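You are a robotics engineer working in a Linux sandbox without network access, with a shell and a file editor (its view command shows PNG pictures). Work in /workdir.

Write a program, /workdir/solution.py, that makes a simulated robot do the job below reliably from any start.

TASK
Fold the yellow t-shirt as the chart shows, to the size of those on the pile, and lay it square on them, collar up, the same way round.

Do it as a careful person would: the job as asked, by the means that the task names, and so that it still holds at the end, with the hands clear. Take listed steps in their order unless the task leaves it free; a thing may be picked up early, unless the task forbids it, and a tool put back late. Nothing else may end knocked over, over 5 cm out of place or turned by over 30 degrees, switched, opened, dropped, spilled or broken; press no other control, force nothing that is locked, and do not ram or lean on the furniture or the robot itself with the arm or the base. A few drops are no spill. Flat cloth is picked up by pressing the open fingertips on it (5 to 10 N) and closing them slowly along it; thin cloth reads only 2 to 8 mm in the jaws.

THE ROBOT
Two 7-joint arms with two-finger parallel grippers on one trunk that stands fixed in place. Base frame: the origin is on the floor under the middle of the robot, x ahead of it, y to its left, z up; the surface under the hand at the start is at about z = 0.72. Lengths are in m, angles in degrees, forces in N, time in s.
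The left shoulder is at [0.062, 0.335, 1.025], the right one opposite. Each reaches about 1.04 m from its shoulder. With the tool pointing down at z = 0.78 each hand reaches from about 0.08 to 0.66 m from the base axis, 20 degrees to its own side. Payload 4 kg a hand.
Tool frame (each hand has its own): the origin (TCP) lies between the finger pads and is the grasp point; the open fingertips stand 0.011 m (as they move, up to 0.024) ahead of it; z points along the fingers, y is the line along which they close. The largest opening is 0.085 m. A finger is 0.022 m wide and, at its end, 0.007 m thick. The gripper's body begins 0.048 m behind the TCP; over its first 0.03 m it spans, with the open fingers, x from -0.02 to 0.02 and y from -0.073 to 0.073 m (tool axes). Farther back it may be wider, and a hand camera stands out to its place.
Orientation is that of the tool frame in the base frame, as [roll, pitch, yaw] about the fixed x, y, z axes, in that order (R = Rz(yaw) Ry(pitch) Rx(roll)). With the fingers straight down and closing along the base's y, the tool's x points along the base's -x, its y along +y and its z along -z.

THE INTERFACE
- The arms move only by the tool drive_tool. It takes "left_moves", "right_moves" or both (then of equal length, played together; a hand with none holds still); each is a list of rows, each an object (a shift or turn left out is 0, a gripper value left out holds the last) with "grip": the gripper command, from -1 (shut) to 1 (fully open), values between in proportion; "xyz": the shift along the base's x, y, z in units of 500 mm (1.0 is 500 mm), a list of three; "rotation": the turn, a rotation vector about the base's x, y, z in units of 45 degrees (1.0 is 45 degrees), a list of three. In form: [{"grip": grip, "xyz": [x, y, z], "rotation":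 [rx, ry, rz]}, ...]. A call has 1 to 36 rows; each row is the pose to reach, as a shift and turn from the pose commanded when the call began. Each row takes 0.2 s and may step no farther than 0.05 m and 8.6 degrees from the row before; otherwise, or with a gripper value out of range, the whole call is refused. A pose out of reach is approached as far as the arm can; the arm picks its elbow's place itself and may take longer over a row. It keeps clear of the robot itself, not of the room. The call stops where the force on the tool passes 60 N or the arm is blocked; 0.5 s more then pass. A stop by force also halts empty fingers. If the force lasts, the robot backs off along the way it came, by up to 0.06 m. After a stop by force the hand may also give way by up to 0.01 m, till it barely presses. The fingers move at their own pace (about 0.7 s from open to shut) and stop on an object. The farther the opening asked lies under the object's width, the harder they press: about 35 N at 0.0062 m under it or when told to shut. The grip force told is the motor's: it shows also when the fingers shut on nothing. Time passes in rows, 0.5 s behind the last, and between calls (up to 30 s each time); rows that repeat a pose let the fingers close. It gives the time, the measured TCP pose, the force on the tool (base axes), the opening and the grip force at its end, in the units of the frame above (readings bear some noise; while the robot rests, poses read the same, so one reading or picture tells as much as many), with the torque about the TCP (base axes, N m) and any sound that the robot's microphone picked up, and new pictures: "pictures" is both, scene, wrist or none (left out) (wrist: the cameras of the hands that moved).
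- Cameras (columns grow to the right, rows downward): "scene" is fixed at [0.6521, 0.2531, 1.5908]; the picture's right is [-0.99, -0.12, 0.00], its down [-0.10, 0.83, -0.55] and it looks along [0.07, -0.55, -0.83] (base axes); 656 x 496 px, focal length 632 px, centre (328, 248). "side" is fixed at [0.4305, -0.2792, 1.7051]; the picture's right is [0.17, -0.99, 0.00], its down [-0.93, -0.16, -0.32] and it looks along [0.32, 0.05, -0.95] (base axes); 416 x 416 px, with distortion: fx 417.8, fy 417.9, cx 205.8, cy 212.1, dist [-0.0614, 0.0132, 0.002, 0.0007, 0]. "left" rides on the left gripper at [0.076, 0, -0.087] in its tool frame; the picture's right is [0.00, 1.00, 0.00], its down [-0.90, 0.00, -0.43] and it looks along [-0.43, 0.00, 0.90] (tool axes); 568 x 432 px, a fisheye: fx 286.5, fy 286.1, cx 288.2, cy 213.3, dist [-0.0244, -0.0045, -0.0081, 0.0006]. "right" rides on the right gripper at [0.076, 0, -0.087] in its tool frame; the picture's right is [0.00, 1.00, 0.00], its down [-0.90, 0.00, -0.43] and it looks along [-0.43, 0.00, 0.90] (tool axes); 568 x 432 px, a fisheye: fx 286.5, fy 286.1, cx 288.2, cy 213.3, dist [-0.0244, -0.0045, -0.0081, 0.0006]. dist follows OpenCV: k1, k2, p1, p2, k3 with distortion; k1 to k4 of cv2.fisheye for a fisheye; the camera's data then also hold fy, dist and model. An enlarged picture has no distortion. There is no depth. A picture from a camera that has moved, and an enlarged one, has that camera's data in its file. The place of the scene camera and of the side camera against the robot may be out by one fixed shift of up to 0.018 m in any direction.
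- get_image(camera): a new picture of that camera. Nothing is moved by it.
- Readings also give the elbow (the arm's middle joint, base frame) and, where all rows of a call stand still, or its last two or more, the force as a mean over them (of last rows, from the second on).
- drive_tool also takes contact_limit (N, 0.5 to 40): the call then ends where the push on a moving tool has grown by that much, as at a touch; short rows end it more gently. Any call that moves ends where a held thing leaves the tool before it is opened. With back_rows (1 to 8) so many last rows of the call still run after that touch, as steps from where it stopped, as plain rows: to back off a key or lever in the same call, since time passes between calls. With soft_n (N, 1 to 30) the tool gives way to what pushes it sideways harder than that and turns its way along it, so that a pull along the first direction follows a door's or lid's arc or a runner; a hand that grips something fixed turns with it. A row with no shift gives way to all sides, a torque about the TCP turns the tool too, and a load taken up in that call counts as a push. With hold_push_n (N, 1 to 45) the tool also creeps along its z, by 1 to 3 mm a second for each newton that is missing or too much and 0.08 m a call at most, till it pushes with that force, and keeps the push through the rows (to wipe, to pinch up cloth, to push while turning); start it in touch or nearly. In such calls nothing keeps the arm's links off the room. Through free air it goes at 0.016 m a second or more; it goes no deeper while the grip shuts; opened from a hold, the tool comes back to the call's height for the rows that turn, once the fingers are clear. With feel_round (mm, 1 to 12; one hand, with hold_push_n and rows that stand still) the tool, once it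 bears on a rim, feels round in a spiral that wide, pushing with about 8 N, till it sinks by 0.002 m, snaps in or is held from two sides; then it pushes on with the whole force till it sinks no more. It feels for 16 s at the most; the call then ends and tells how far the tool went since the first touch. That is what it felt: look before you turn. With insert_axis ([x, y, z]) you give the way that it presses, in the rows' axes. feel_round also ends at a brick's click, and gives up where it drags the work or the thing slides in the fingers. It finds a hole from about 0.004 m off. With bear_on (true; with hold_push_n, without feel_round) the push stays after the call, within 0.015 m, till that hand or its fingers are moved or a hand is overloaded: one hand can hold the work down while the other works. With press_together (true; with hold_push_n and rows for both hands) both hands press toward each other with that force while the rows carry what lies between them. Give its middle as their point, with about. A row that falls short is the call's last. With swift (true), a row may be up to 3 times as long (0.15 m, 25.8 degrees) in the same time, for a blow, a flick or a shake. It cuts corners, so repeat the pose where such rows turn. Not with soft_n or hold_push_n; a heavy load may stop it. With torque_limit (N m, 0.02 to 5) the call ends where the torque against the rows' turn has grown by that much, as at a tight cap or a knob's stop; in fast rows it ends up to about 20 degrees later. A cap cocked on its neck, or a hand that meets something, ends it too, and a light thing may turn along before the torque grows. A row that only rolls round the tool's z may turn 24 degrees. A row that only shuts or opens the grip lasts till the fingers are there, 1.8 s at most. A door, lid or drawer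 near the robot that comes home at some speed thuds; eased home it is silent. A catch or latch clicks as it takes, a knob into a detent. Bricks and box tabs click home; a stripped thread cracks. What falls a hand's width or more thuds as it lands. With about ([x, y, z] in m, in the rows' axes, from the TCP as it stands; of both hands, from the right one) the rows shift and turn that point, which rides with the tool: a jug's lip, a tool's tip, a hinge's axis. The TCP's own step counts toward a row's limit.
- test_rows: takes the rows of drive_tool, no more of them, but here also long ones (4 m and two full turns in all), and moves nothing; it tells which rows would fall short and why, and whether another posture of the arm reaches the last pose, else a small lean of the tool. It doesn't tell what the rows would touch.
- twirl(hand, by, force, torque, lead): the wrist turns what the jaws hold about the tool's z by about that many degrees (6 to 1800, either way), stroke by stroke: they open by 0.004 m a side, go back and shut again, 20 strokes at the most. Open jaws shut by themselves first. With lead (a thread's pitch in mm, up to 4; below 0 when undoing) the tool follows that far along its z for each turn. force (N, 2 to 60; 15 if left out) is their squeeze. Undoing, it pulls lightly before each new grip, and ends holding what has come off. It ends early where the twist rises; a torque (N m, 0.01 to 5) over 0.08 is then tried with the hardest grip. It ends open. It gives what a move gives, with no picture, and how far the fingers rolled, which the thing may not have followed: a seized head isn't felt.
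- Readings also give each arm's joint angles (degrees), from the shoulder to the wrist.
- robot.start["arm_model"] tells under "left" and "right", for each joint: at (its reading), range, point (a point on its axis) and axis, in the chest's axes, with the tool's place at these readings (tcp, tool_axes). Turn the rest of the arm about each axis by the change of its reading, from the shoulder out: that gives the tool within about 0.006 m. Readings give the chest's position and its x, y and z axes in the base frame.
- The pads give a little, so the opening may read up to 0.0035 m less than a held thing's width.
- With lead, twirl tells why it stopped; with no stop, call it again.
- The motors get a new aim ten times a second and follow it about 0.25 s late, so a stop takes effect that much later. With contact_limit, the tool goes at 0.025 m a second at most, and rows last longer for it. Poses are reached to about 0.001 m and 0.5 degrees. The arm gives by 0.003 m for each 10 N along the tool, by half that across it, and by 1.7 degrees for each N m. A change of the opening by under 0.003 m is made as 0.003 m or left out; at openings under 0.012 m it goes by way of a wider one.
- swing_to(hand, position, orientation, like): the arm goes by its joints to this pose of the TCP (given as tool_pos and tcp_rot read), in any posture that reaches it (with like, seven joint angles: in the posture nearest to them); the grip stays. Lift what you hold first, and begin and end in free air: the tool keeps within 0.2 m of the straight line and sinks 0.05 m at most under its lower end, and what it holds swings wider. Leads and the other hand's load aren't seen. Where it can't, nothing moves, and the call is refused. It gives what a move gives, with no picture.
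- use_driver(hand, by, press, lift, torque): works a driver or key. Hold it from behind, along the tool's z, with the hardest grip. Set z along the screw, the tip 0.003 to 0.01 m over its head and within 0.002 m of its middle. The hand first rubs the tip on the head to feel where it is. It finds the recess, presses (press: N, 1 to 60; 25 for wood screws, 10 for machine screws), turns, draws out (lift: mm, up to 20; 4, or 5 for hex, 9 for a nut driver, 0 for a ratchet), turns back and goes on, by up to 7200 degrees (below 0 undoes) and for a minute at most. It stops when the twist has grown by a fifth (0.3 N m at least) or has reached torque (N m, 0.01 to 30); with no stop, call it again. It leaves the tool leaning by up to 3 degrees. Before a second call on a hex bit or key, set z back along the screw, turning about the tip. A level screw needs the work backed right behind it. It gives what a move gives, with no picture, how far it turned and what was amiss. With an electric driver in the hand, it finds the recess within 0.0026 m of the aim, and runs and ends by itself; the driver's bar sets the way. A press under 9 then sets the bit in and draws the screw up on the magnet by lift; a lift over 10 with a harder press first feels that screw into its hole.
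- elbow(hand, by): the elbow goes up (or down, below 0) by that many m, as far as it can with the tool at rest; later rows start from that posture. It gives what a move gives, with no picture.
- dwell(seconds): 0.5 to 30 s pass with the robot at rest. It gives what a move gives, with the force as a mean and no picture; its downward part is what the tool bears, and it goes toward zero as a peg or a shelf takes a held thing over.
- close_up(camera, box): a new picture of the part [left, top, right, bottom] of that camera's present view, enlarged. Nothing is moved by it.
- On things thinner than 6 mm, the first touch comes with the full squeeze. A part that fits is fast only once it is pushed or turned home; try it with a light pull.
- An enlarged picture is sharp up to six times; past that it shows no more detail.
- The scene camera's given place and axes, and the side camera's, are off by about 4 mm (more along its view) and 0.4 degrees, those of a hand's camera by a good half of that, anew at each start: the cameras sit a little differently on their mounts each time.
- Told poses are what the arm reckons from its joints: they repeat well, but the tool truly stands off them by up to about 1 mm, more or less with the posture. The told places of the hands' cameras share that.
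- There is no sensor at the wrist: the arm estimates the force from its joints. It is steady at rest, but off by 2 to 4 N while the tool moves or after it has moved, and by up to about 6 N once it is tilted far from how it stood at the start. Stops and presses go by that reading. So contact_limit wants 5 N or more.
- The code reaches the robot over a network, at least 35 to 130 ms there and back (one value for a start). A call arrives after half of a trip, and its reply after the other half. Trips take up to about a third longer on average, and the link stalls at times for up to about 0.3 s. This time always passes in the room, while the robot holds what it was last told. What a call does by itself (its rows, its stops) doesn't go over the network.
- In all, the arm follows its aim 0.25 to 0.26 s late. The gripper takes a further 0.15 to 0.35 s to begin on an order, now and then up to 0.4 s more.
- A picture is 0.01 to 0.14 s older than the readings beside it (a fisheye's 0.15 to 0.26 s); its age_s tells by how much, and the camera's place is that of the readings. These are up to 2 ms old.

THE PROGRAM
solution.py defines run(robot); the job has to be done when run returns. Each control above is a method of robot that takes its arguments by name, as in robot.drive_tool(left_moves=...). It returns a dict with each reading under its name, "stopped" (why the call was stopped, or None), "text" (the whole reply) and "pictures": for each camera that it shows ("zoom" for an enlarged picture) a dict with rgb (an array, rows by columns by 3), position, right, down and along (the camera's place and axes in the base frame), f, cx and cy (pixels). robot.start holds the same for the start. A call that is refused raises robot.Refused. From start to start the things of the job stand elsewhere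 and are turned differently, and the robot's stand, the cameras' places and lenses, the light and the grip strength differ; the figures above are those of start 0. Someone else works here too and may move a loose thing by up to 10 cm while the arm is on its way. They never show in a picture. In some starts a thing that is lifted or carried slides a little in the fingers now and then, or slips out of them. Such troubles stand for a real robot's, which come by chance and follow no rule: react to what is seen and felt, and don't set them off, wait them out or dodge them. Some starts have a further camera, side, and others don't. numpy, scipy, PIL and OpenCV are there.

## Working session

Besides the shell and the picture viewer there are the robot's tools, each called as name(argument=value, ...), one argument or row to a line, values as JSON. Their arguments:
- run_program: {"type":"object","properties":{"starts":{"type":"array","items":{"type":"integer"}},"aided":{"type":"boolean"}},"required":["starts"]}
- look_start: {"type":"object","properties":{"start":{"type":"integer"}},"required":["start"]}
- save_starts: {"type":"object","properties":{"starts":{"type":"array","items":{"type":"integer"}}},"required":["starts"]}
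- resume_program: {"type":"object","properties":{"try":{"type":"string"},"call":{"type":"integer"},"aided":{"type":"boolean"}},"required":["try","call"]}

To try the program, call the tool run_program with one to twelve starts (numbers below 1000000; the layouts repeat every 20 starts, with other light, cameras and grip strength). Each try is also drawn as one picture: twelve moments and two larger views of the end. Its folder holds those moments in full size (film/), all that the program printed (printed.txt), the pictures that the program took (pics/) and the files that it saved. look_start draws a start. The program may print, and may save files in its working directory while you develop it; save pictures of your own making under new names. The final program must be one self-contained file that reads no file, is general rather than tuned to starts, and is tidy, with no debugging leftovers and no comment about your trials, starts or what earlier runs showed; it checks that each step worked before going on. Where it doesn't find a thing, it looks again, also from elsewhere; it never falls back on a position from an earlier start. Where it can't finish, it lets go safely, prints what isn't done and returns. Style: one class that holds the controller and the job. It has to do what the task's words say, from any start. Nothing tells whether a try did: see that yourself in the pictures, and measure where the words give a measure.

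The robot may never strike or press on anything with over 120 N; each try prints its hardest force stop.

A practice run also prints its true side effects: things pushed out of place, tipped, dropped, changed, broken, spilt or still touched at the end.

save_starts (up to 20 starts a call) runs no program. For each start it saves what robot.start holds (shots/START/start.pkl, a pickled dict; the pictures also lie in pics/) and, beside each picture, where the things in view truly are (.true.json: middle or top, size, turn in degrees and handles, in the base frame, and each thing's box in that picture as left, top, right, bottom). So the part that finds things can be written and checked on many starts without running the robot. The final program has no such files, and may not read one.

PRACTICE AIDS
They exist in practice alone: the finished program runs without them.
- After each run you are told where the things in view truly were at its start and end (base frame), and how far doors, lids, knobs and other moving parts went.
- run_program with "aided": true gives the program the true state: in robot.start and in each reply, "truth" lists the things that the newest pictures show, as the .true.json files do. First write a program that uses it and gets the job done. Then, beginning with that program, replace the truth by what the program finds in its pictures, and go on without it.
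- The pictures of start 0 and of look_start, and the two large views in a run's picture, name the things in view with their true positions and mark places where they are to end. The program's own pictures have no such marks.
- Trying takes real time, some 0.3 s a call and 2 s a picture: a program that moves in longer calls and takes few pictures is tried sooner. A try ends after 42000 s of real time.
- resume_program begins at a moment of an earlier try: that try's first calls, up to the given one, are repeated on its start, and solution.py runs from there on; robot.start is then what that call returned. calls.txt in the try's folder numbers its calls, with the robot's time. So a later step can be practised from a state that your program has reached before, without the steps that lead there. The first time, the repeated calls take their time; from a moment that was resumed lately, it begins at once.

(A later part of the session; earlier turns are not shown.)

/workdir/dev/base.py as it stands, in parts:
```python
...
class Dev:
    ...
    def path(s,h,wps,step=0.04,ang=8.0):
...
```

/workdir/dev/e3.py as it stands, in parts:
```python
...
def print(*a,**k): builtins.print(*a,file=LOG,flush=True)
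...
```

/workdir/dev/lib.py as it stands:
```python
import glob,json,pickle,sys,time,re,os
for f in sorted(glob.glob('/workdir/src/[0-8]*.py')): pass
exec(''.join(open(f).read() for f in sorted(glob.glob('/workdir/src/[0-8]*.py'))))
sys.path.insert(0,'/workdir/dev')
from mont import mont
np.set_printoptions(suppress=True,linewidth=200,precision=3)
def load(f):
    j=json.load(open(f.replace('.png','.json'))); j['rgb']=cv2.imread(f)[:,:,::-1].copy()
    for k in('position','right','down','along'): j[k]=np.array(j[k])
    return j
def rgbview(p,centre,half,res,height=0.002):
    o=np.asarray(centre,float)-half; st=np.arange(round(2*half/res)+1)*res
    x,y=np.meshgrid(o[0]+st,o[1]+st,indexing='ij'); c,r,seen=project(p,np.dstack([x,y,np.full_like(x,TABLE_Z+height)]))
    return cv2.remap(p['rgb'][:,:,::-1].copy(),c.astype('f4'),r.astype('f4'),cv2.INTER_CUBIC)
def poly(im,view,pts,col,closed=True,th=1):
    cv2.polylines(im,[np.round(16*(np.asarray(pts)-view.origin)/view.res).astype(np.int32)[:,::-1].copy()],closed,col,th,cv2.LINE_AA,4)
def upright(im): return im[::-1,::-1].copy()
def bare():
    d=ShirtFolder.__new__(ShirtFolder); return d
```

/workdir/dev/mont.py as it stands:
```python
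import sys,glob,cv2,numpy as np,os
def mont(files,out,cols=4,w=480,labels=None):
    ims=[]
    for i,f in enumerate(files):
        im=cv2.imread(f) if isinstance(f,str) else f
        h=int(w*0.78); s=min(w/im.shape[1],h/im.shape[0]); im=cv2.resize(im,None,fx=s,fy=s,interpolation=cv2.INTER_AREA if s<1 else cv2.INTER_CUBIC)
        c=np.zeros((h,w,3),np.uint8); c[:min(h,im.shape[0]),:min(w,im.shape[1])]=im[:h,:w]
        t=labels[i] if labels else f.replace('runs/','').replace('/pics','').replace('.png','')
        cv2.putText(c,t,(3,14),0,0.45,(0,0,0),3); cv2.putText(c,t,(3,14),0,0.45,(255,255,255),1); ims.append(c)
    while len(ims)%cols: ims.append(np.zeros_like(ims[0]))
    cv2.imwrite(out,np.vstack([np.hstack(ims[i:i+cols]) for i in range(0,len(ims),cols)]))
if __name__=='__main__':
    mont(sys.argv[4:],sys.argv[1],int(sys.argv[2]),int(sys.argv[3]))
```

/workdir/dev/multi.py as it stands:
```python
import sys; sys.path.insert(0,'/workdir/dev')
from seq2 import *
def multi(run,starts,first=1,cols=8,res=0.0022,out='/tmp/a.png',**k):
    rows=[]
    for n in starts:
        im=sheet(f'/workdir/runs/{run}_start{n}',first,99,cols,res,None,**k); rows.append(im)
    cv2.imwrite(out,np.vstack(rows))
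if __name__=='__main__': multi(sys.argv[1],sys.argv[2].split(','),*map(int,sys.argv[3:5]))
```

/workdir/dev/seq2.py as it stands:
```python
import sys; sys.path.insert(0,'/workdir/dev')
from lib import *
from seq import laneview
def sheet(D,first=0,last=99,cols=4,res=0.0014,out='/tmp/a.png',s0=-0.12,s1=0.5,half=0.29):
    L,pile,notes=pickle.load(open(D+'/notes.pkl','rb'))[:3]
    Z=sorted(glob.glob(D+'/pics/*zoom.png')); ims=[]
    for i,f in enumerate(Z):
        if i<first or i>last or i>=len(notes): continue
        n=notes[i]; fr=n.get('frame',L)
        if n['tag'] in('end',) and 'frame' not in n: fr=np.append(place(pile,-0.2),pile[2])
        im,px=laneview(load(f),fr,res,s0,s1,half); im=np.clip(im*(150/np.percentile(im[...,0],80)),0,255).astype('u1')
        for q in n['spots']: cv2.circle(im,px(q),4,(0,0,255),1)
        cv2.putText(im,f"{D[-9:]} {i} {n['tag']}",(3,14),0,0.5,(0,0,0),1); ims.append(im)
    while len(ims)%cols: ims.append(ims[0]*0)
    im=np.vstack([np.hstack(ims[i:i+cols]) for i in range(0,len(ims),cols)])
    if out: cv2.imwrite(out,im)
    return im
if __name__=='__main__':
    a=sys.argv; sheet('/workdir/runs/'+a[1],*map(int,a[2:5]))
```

View /tmp/a.png

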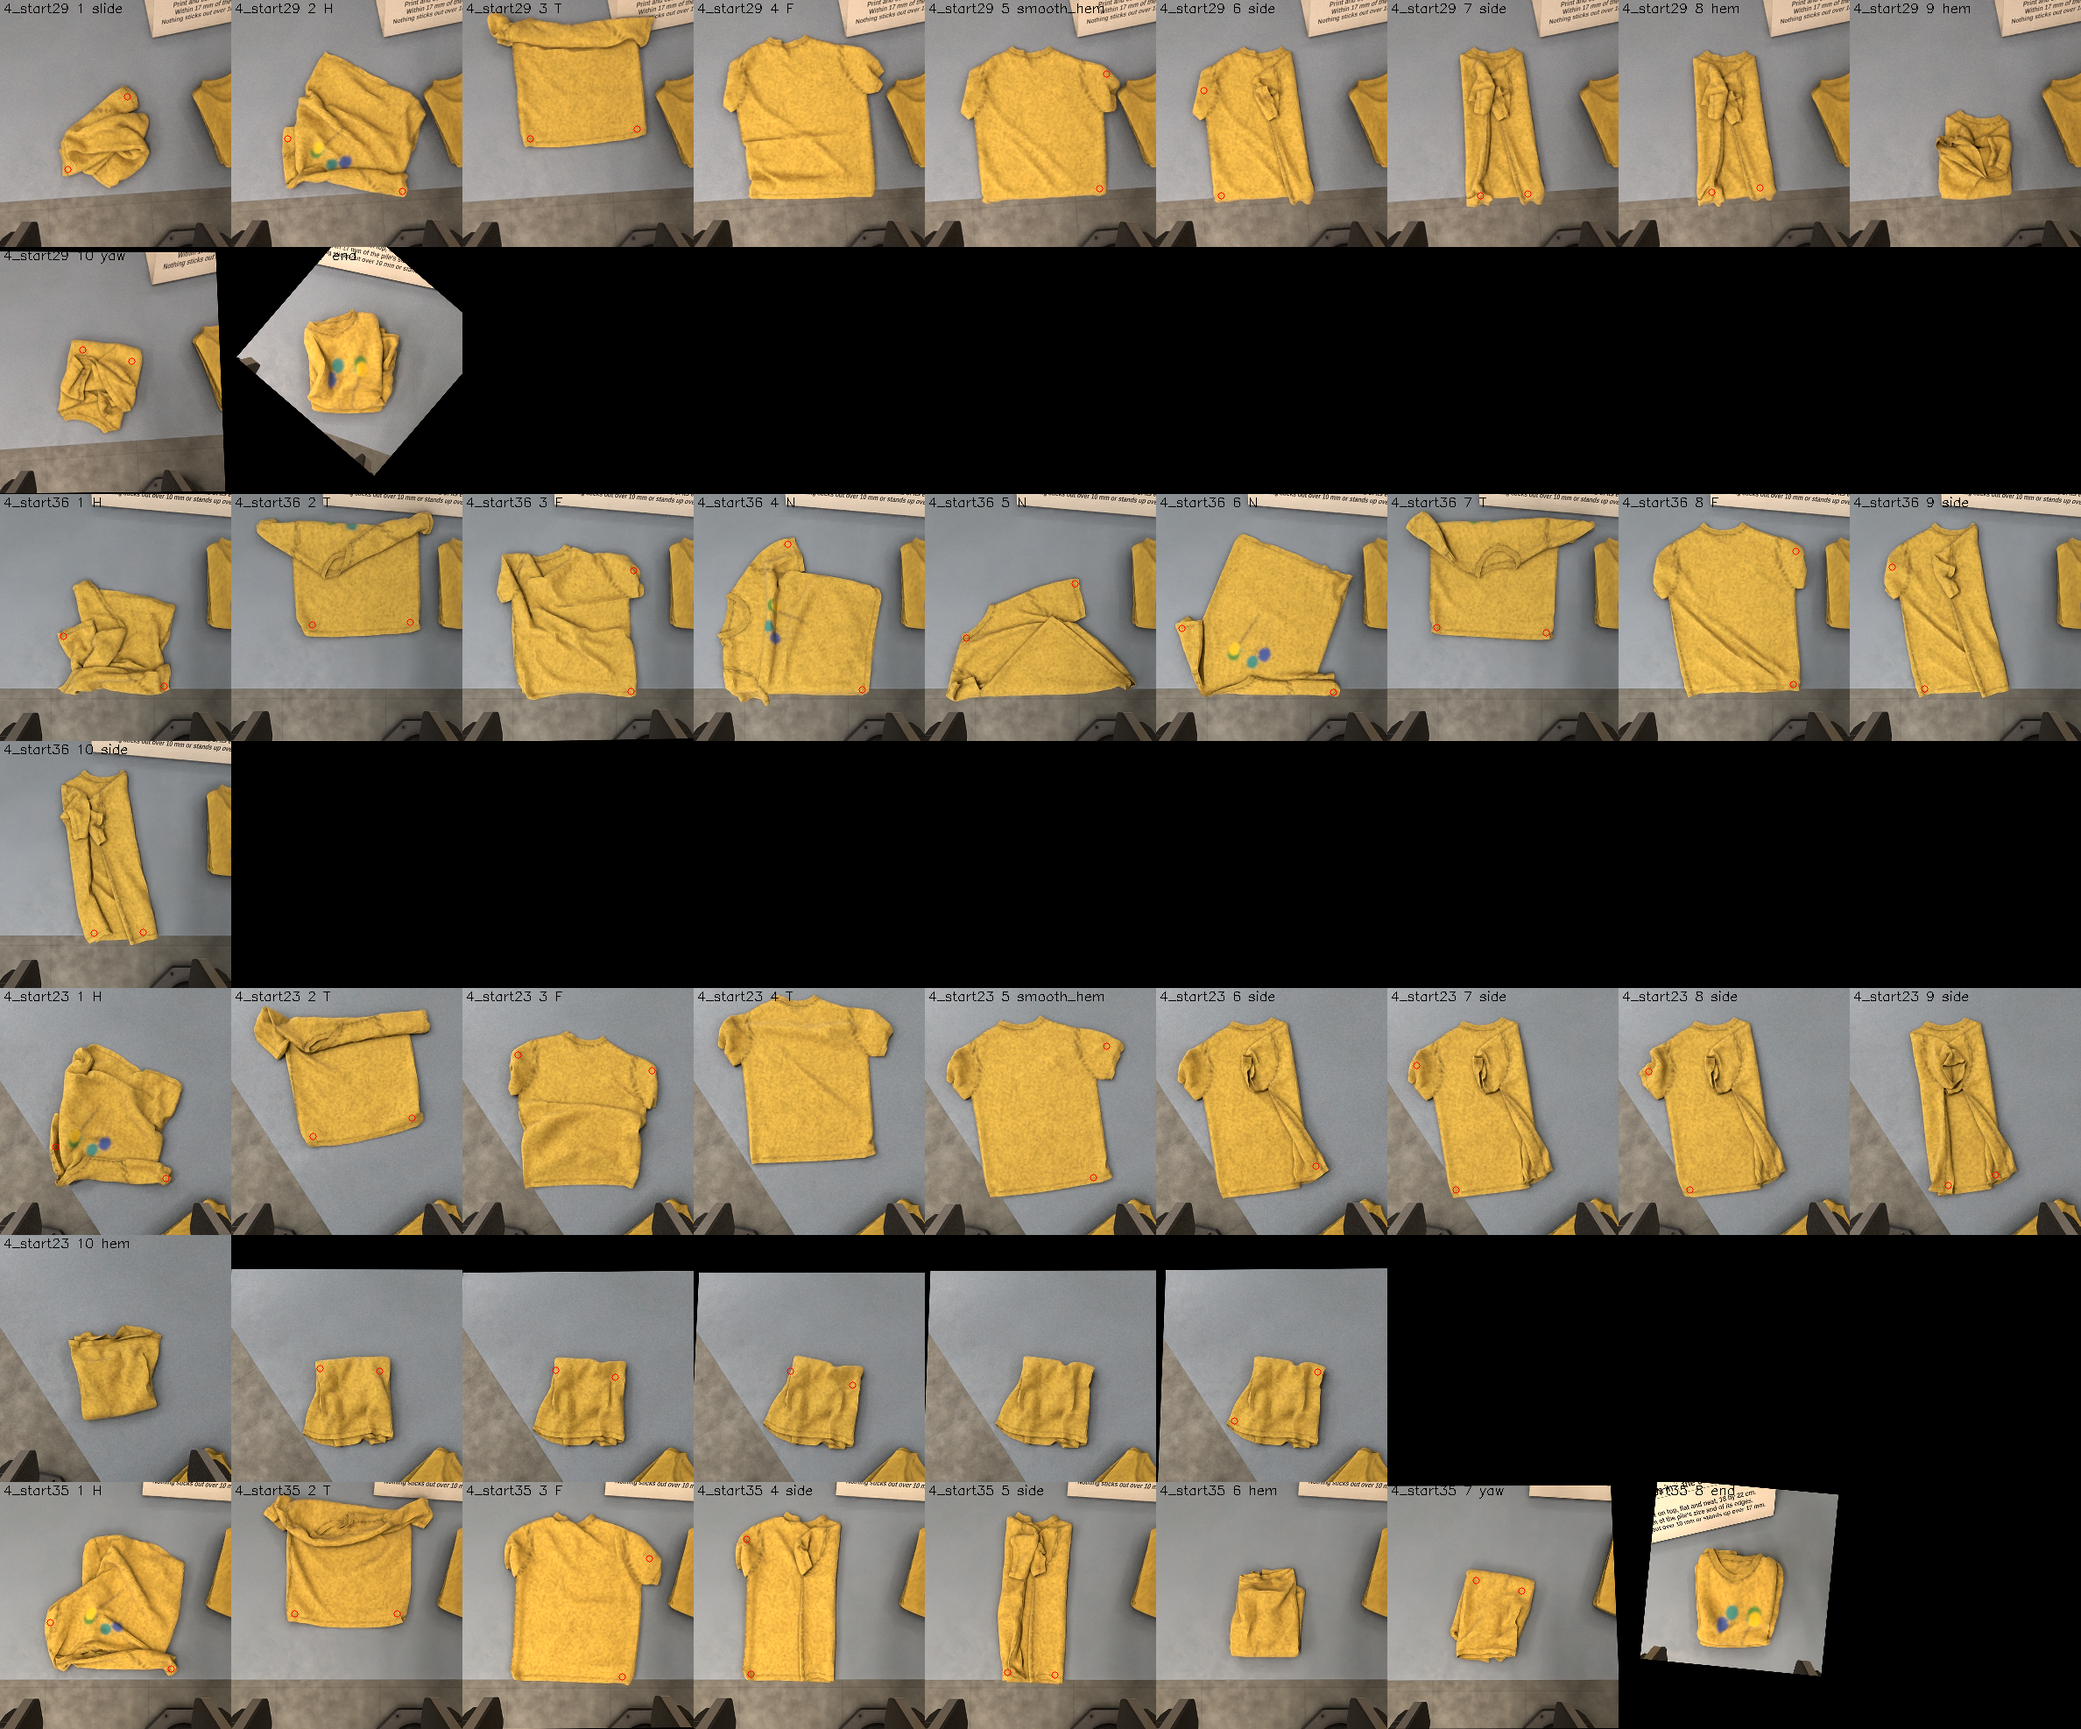

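```bash
cd /workdir; for n in 26 37 31 28; do echo == $n; grep -v '^ [a-z]' runs/014_start$n/log.txt | grep -v -e TRUTH -e GRIPS| cut -c1-260; done; python3 dev/multi.py 014 26,37,31,28 1 9
```

```text
== 26
PILE (.663,-.296,20.690) EDGE (.485,-.139,.410) LANE (.535,.080,4.000) (.065,.104,.127,.047,.062) SHIRT (.651,-.067)
HOLD H lay 0 misses 0 match 0.27 area 0.034
HALF 0.113 -> 0.127
FIT False (-.050,.047) -10 err 0.0127 hem 0.067
HOLD T lay 1 misses 0 match 0.59 area 0.113
HALF 0.156 -> 0.173
HOLD F lay 2 misses 0 match 0.53 area 0.099
HALF 0.121 -> 0.139
FIT False (-.011,-.000) 3 err 0.0100 hem 0.020
HOLD T lay 3 misses 0 match 0.74 area 0.136
HALF 0.184 -> 0.209
FIT False (.036,-.017) 4 err 0.0122 hem 0.032
HOLD F lay 4 misses 0 match 0.88 area 0.143
HALF 0.140 -> 0.152
FIT True (-.011,-.010) 4 err 0.0076 hem 0.016
EDGES -1 ['(150,156,156,158,159,158,158,173,177,181,141)', '(161,160,160,160,160,161,163,189,193,182,91)'] (.031,.160,.000,.364,.190,.019) hem 0.016
EDGES -1 ['(146,149,150,152,153,154,155,171,175,177,127)', '(88,87,85,83,82,79,74,71,68,65,62)'] () hem 0.015
EDGES 1 ['(129,153,153,155,156,157,157,172,176,181,160)', '(83,83,81,80,79,77,72,70,66,64,61)'] (.043,.154,.000,.397,.175,.000) hem 0.021
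EDGES 1 ['(101,101,101,101,100,99,96,94,94,93,91)', '(77,77,76,76,77,75,72,68,66,63,61)'] () hem 0.015
STRIP (.211,.014) 5 (.424,.172)
COLLAR (-.000,.010)
PACKET (.692,.109,12.259) (.209,.174) over (1,3,8,3)
  !! ['(.638,.046,.777)'] stopped in row 2 (left hand): the held thing left the tool; the commanded pose is now the measured one | left joints allow a turn about the tool's z of: [330.0, -70.0] stopped in row 2 (left hand): the held thing left the tool; the co
PACKET (.635,.056,181.000) (.211,.175) over (2,2,11,1)
PILE2 (.663,-.295,20.557)
OVER (-8,26,12,20) True
STACK end centre (.012,-.012) corners ['(.096,.113)', '(-.076,.076)', '(-.101,-.084)', '(.094,-.120)'] neck (.114,-.028) {'top_z': 0.797, 'lies_open': 0.3} [('(.002,.000)', -1), ('(.013,-.006)', -3)]
END 75 min
== 37
PILE (.498,-.431,-54.953) EDGE (.562,-.110,-44.919) LANE (.620,-.260,16.000) (.016,.055,.032,.016,.050) SHIRT (.647,-.213)
HOLD H lay 0 misses 0 match 0.28 area 0.035
HALF 0.115 -> 0.128
HOLD T lay 1 misses 0 match 0.33 area 0.095
HALF 0.150 -> 0.187
HOLD F lay 2 misses 0 match 0.62 area 0.107
HALF 0.131 -> 0.146
HOLD N lay 3 misses 0 match 0.43 area 0.087
HALF 0.134 -> 0.209
HOLD G lay 4 misses 0 match 0.66 area 0.100
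HALF 0.139 -> 0.137
HOLD N lay 5 misses 0 match 0.32 area 0.076
HALF 0.147 -> 0.187
HOLD F lay 6 misses 0 match 0.54 area 0.096
HALF 0.152 -> 0.154
HOLD N lay 7 misses 0 match 0.39 area 0.083
HALF 0.142 -> 0.173
HOLD G lay 8 misses 0 match 0.53 area 0.111
HALF 0.129 -> 0.145
HOLD N lay 9 misses 0 match 0.30 area 0.079
TIMEUP
== 31
PILE (.715,-.109,19.023) EDGE (.480,.190,.208) LANE (.500,.265,.000) (.046,.074,.113,.025,.027) SHIRT (.661,.232)
HOLD H lay 0 misses 0 match 0.27 area 0.034
HALF 0.115 -> 0.121
HOLD T lay 1 misses 0 match 0.27 area 0.087
HALF 0.156 -> 0.168
HOLD F lay 2 misses 0 match 0.58 area 0.090
HALF 0.134 -> 0.137
FIT True (-.000,.004) 2 err 0.0046 hem 0.008
EDGES -1 ['(152,154,157,155,156,156,182,207,216,168,100)', '(151,154,158,159,161,162,176,222,225,174,92)'] (.021,.151,.000,.333,.229,.004) hem 0.008
EDGES -1 ['(150,152,153,153,154,154,186,211,210,162,92)', '(95,94,93,89,87,86,82,80,81,78,72)'] () hem 0.008
EDGES 1 ['(150,155,154,154,154,154,152,192,216,170,102)', '(92,92,92,89,86,86,83,82,83,81,75)'] (.036,.153,.000,.333,.220,.007) hem 0.014
EDGES 1 ['(92,100,108,108,106,106,104,102,96,98,94)', '(86,88,88,86,86,86,83,82,83,81,74)'] () hem 0.008
STRIP (.212,.021) 3 (.421,.189)
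COLLAR (.014,.000)
PACKET (.674,.286,4.718) (.212,.189) over (1,2,9,4)
PACKET (.623,.206,178.000) (.213,.192) over (3,2,9,5)
PILE2 (.713,-.107,18.978)
OVER (-8,21,-3,23) True
STACK end centre (-.005,-.003) corners ['(.101,.098)', '(-.097,.085)', '(-.096,-.095)', '(.096,-.102)'] neck (.097,.020) {'top_z': 0.798, 'lies_open': 0.3} [('(.000,-.000)', 0), ('(.012,-.005)', -3)]
END 69 min
== 28
PILE (.698,-.276,-19.219) EDGE (.484,-.037,.263) LANE (.530,.090,4.000) (.067,.105,.129,.041,.062) SHIRT (.623,-.036)
HOLD H lay 0 misses 0 match 0.27 area 0.034
HALF 0.112 -> 0.126
HOLD T lay 1 misses 0 match 0.35 area 0.105
HALF 0.176 -> 0.209
HOLD G lay 2 misses 0 match 0.73 area 0.131
HALF 0.138 -> 0.141
FIT True (.001,.002) 2 err 0.0058 hem 0.004
EDGES -1 ['(147,162,159,157,156,154,154,173,188,199,122)', '(153,157,157,158,158,159,193,214,226,151,91)'] (.022,.156,.000,.338,.226,.005) hem 0.004
EDGES -1 ['(143,158,155,153,153,152,152,171,186,197,118)', '(75,77,77,77,73,72,72,70,69,67,61)'] () hem 0.004
EDGES 1 ['(144,158,155,153,152,151,150,167,182,194,115)', '(74,76,77,78,74,73,74,73,71,70,65)'] (.032,.158,.000,.377,.194,.018) hem 0.003
EDGES 1 ['(93,93,93,92,91,89,88,87,86,87,87)', '(71,72,75,77,76,74,74,73,71,70,65)'] () hem 0.001
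STRIP (.221,.020) 3 (.431,.163)
COLLAR (.002,.017)
PACKET (.703,.132,9.776) (.215,.169) over (1,2,5,1)
  !! ['(.635,.036,.777)'] stopped in row 2 (left hand): the held thing left the tool; the commanded pose is now the measured one | left joints allow a turn about the tool's z of: [340.0, -60.0] stopped in row 2 (left hand): the held thing left the tool; the co
PACKET (.641,.042,185.000) (.216,.167) over (4,3,3,3)
PILE2 (.698,-.276,-19.677)
OVER (-7,24,23,-7) True
STACK end centre (.006,-.016) corners ['(-.077,.073)', '(-.100,-.078)', '(.093,-.118)', '(.107,.073)'] neck (.116,-.013) {'top_z': 0.803, 'lies_open': 0.27} [('(-.000,.000)', 0), ('(.009,-.006)', -2)]
END 65 min
```

View /tmp/a.png

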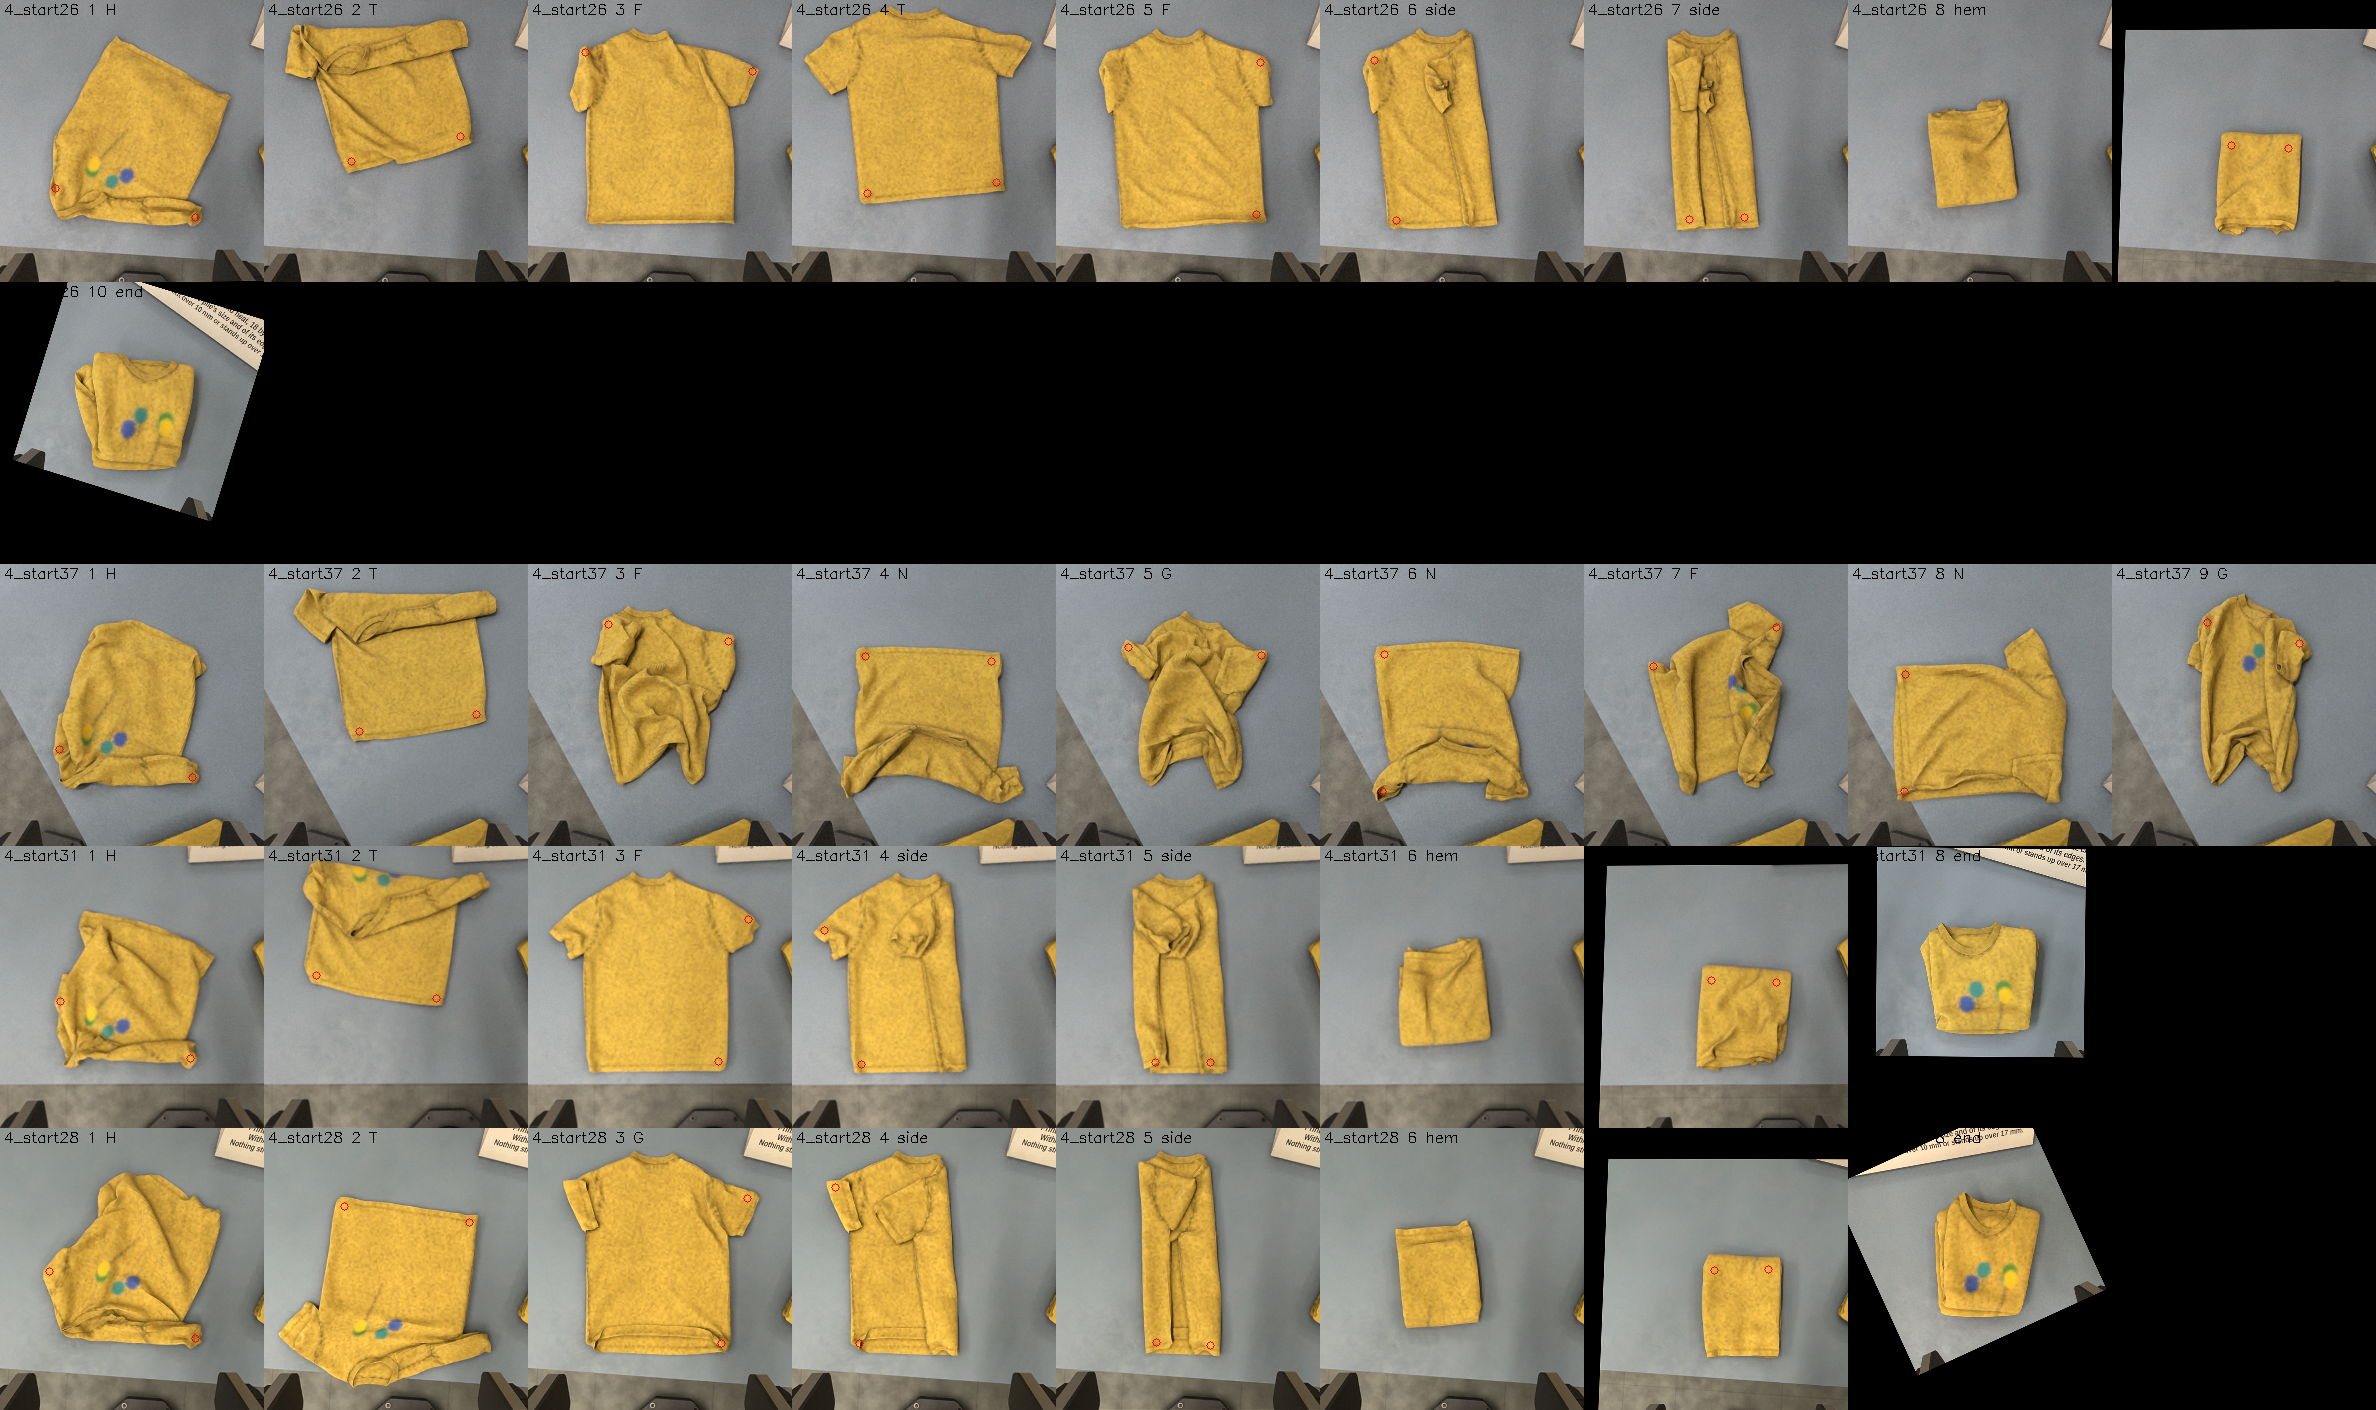

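```bash
cd /workdir; sed -n 1,50p runs/014_start37/log.txt | grep -v TRUTH | cut -c1-230; ls runs/014_start37/film
```

```text
 swing 25s t=8 left True (21,4,-8,96,1,54,-1) 
 swing 24s t=16 right True (-30,4,-5,97,0,54,-0) 
 survey 3r 5s t=17 L(.580,.038,1.096) F(1,2,-1) w85.1 J(22,11,-8,101,3,23,-2) R(.600,-.583,1.097) F(0,1,1) w85.1 J(-32,11,-9,100,6,24,-5)
PILE (.498,-.431,-54.953) EDGE (.562,-.110,-44.919) LANE (.620,-.260,16.000) (.016,.055,.032,.016,.050) SHIRT (.647,-.213)
 look_from 9r 11s t=21 R(.504,-.255,1.050) F(-1,0,0) w85.1 J(-15,5,-24,103,-0,50,8) L(.599,.326,1.039) F(0,1,0) w85.1 J(0,24,-0,76,0,70,0)
HOLD H lay 0 misses 0 match 0.28 area 0.035
GRIPS l f-24 s(15,-7) r f16 s(10,3)
 approach 15r 64s t=26 L(.698,-.110,.752) F(-0,0,0) w40.3 J(35,68,-3,43,7,53,-15) R(.630,-.330,.752) F(-1,1,0) w40.0 J(-11,48,-15,91,15,33,6)
 pinch 9r 220s t=29 L(.699,-.111,.727) F(-1,0,4) w4.8 J(35,70,-3,43,7,51,-15) R(.631,-.327,.725) F(-1,1,8) w6.7 J(-10,50,-14,92,15,30,5)
 hold_up 15r 239s t=33 L(.832,-.088,1.213) F(2,-1,-1) w4.5 J(40,43,14,42,15,38,-38) R(.890,-.293,1.212) F(-1,0,1) w6.4 J(-22,46,-42,38,3,51,39)
 hold_up 3r 125s t=35 L(.821,-.059,1.210) F(2,-3,-1) w4.8 J(38,41,12,41,14,44,-34) R(.897,-.319,1.211) F(-1,3,-0) w6.4 J(-26,47,-45,41,1,46,44)
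HALF 0.115 -> 0.128
 lay_down 29r 328s t=42 L(.592,-.135,.782) F(0,2,-0) w28.5 J(61,54,19,78,13,28,-59) R(.660,-.384,.781) F(-1,1,0) w28.0 J(-38,51,-34,97,3,20,52)
 look_from 17r 21s t=46 R(.656,-.252,1.141) F(-1,-0,0) w85.1 J(-6,25,-20,61,7,73,4) L(.570,.514,1.040) F(1,-1,-0) w84.8 J(-12,24,13,76,-6,70,5)
HOLD T lay 1 misses 0 match 0.33 area 0.095
GRIPS l f-16 s(10,-3) r f24 s(9,4)
 approach 18r 43s t=52 L(.668,-.075,.751) F(-0,-0,0) w40.3 J(36,66,2,47,2,58,-20) R(.690,-.385,.752) F(-1,0,1) w40.0 J(-16,55,-17,75,13,43,22)
 pinch 9r 131s t=55 L(.665,-.081,.724) F(2,0,2) w3.2 J(36,68,2,47,2,56,-20) R(.690,-.378,.724) F(0,0,6) w5.1 J(-16,57,-16,77,13,39,22)
 hold_up 15r 153s t=59 L(.821,-.055,1.213) F(2,1,-1) w2.9 J(39,40,15,43,12,43,-33) R(.900,-.327,1.212) F(0,0,1) w4.8 J(-25,46,-40,40,-4,47,46)
 hold_up 2r 116s t=62 L(.804,-.004,1.209) F(3,-2,-0) w4.0 J(36,38,14,42,10,52,-28) R(.915,-.378,1.211) F(-0,3,1) w4.0 J(-30,50,-44,40,-6,43,54)
HALF 0.150 -> 0.187
 lay_down 32r 185s t=70 L(.911,.020,.821) F(3,0,-0) w28.5 J(26,66,9,55,10,10,-31) R(1.012,-.346,.828) F(-0,1,0) w28.0 J(-10,73,-16,53,10,-7,38)
 look_from 16r 17s t=74 R(.656,-.252,1.139) F(-1,1,0) w84.8 J(3,24,-4,61,-1,74,9) L(.570,.515,1.039) F(0,-2,1) w85.1 J(-22,25,-4,75,2,70,-2)
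HOLD F lay 2 misses 0 match 0.62 area 0.107
GRIPS l f101 s(6,-31) r f-21 s(15,-6)
 approach 19r 14s t=80 L(.711,-.145,.755) F(2,-0,-1) w40.0 J(26,72,-0,41,-32,52,-111) R(.826,-.400,.752) F(-1,-1,-0) w39.7 J(-1,68,8,43,-3,55,-17)
 pinch 10r 62s t=82 L(.725,-.145,.728) F(-0,-1,3) w3.2 J(25,76,-0,37,-32,52,-110) R(.834,-.382,.727) F(-2,-1,5) w1.9 J(1,71,8,42,-3,53,-18)
 hold_up 21r 135s t=87 L(.826,-.072,1.211) F(1,2,1) w3.2 J(42,42,24,41,-0,42,-94) R(.894,-.309,1.212) F(0,0,1) w1.9 J(-16,42,-16,43,-28,48,-10)
 hold_up 2r 41s t=90 L(.817,-.043,1.209) F(2,-2,0) w3.2 J(42,41,24,41,1,47,-92) R(.904,-.338,1.211) F(-2,3,1) w1.9 J(-20,43,-18,42,-30,47,-6)
HALF 0.131 -> 0.146
 lay_down 29r 153s t=97 L(.587,-.166,.787) F(2,2,1) w28.0 J(68,58,30,72,-4,33,-114) R(.640,-.357,.787) F(-1,0,-0) w28.0 J(-27,44,-18,102,-35,19,19)
 look_from 17r 20s t=101 R(.654,-.251,1.141) F(-1,0,0) w85.1 J(2,23,-6,62,-1,72,9) L(.569,.514,1.040) F(2,-0,0) w84.8 J(-13,24,11,76,-6,70,5)
HOLD N lay 3 misses 0 match 0.43 area 0.087
GRIPS l f-11 s(61,-12) r f21 s(48,19)
 approach 19r 33s t=107 L(.944,-.042,.758) F(2,1,-2) w40.3 J(40,84,38,45,-16,-1,-27) R(.980,-.318,.759) F(-1,0,0) w40.3 J(-16,80,-31,44,-9,16,51)
 pinch 9r 74s t=110 L(.943,-.049,.732) F(1,0,2) w2.9 J(40,87,41,42,-19,0,-29) R(.981,-.314,.732) F(0,1,5) w3.5 J(-16,83,-33,42,-8,14,53)
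 hold_up 14r 144s t=114 L(.825,-.072,1.212) F(2,-1,1) w2.9 J(48,44,36,40,-3,43,-29) R(.895,-.312,1.213) F(-1,1,0) w3.5 J(-22,44,-32,42,-12,46,49)
 hold_up 2r 149s t=118 L(.803,.010,1.208) F(3,-3,-2) w2.9 J(43,39,34,43,-7,52,-20) R(.918,-.393,1.211) F(0,1,0) w3.5 J(-29,49,-37,39,-15,44,59)
HALF 0.134 -> 0.209
 lay_down 29r 207s t=125 L(.553,-.123,.782) F(2,-1,2) w27.5 J(74,55,38,86,-18,25,-36) R(.637,-.411,.781) F(-2,1,-0) w28.5 J(-39,48,-27,99,-16,20,74)
 look_from 16r 12s t=129 R(.655,-.251,1.141) F(-0,1,0) w85.1 J(3,24,-5,62,-1,73,10) L(.567,.513,1.041) F(0,-2,1) w85.1 J(5,28,41,76,-21,74,16)
 swing 6s t=131 left True (-19,25,1,75,-1,71,0) 
HOLD G lay 4 misses 0 match 0.66 area 0.100
GRIPS l f-31 s(34,-21) r f35 s(44,31)
 approach 18r 17s t=136 L(.879,-.041,.755) F(2,-0,0) w40.0 J(19,74,-11,42,5,24,9) R(.945,-.338,.758) F(-1,1,1) w40.0 J(-25,83,-39,41,-17,30,77)
00_0s.png
01_21s.png
02_35s.png
03_59s.png
04_87s.png
05_107s.png
06_131s.png
07_152s.png
08_184s.png
09_222s.png
10_249s.png
11_281s.png
```

View /workdir/runs/014_start37/film.png

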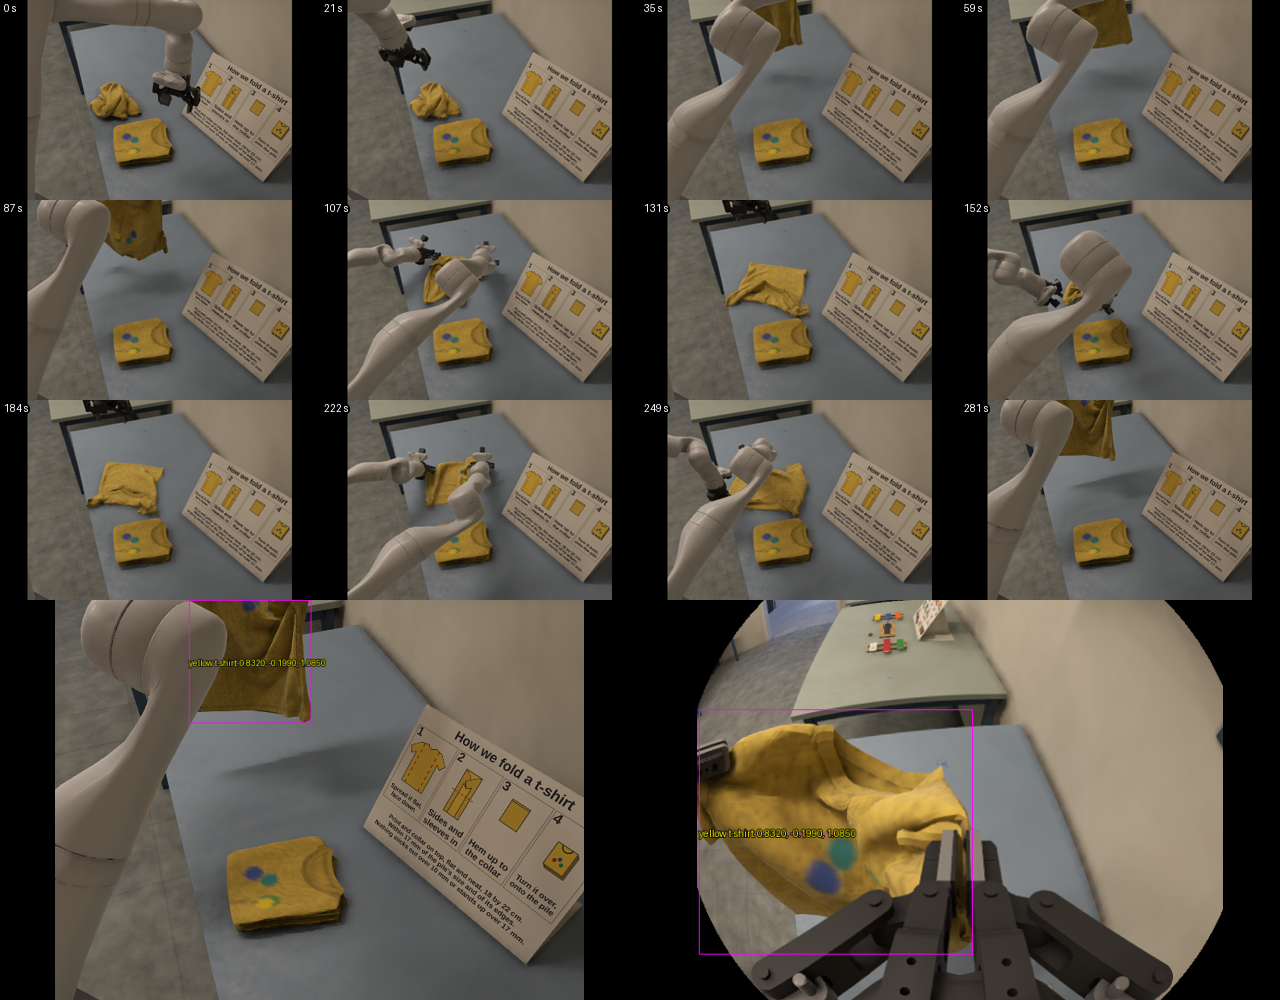

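```bash
cd /workdir; python3 - <<'E'
import sys; sys.path.insert(0,'/workdir/dev')
from lib import *
top=[];bot=[]
for n in (31,28,26,35,29):
    D=f'runs/014_start{n}'; z=sorted(glob.glob(D+'/pics/*zoom.png'))[-1]; im=cv2.imread(z); top.append(cv2.resize(im,(420,420)))
    f=sorted(glob.glob(D+'/film/*.png'))[-1]; im=cv2.imread(f); j=json.load(open(glob.glob(D+'/pics/000_scene.json')[0])) if glob.glob(D+'/pics/000_scene.json') else pickle.load(open(f'shots/{n%20}/start.pkl','rb'))['pictures']['scene']
    L,pile,_=pickle.load(open(D+'/notes.pkl','rb')); o=np.append(pile[:2],0.77)-j['position']; x,y,zz=[o@np.array(j[k]) for k in('right','down','along')]
    k=im.shape[1]/656; c=(k*(j['f']*x/zz+j['cx']),k*(j['f']*y/zz+j['cy'])); h=int(k*j['f']*0.36/zz); bot.append(cv2.resize(cv2.getRectSubPix(im,(h,h),c),(420,420),interpolation=cv2.INTER_CUBIC)); print(im.shape,h)
cv2.imwrite('/tmp/a.png',np.vstack([np.hstack(top),np.hstack(bot)]))
E
```

```text
(400, 640, 3) 267
(400, 640, 3) 249
(400, 640, 3) 177
(400, 640, 3) 218
(400, 640, 3) 271
```

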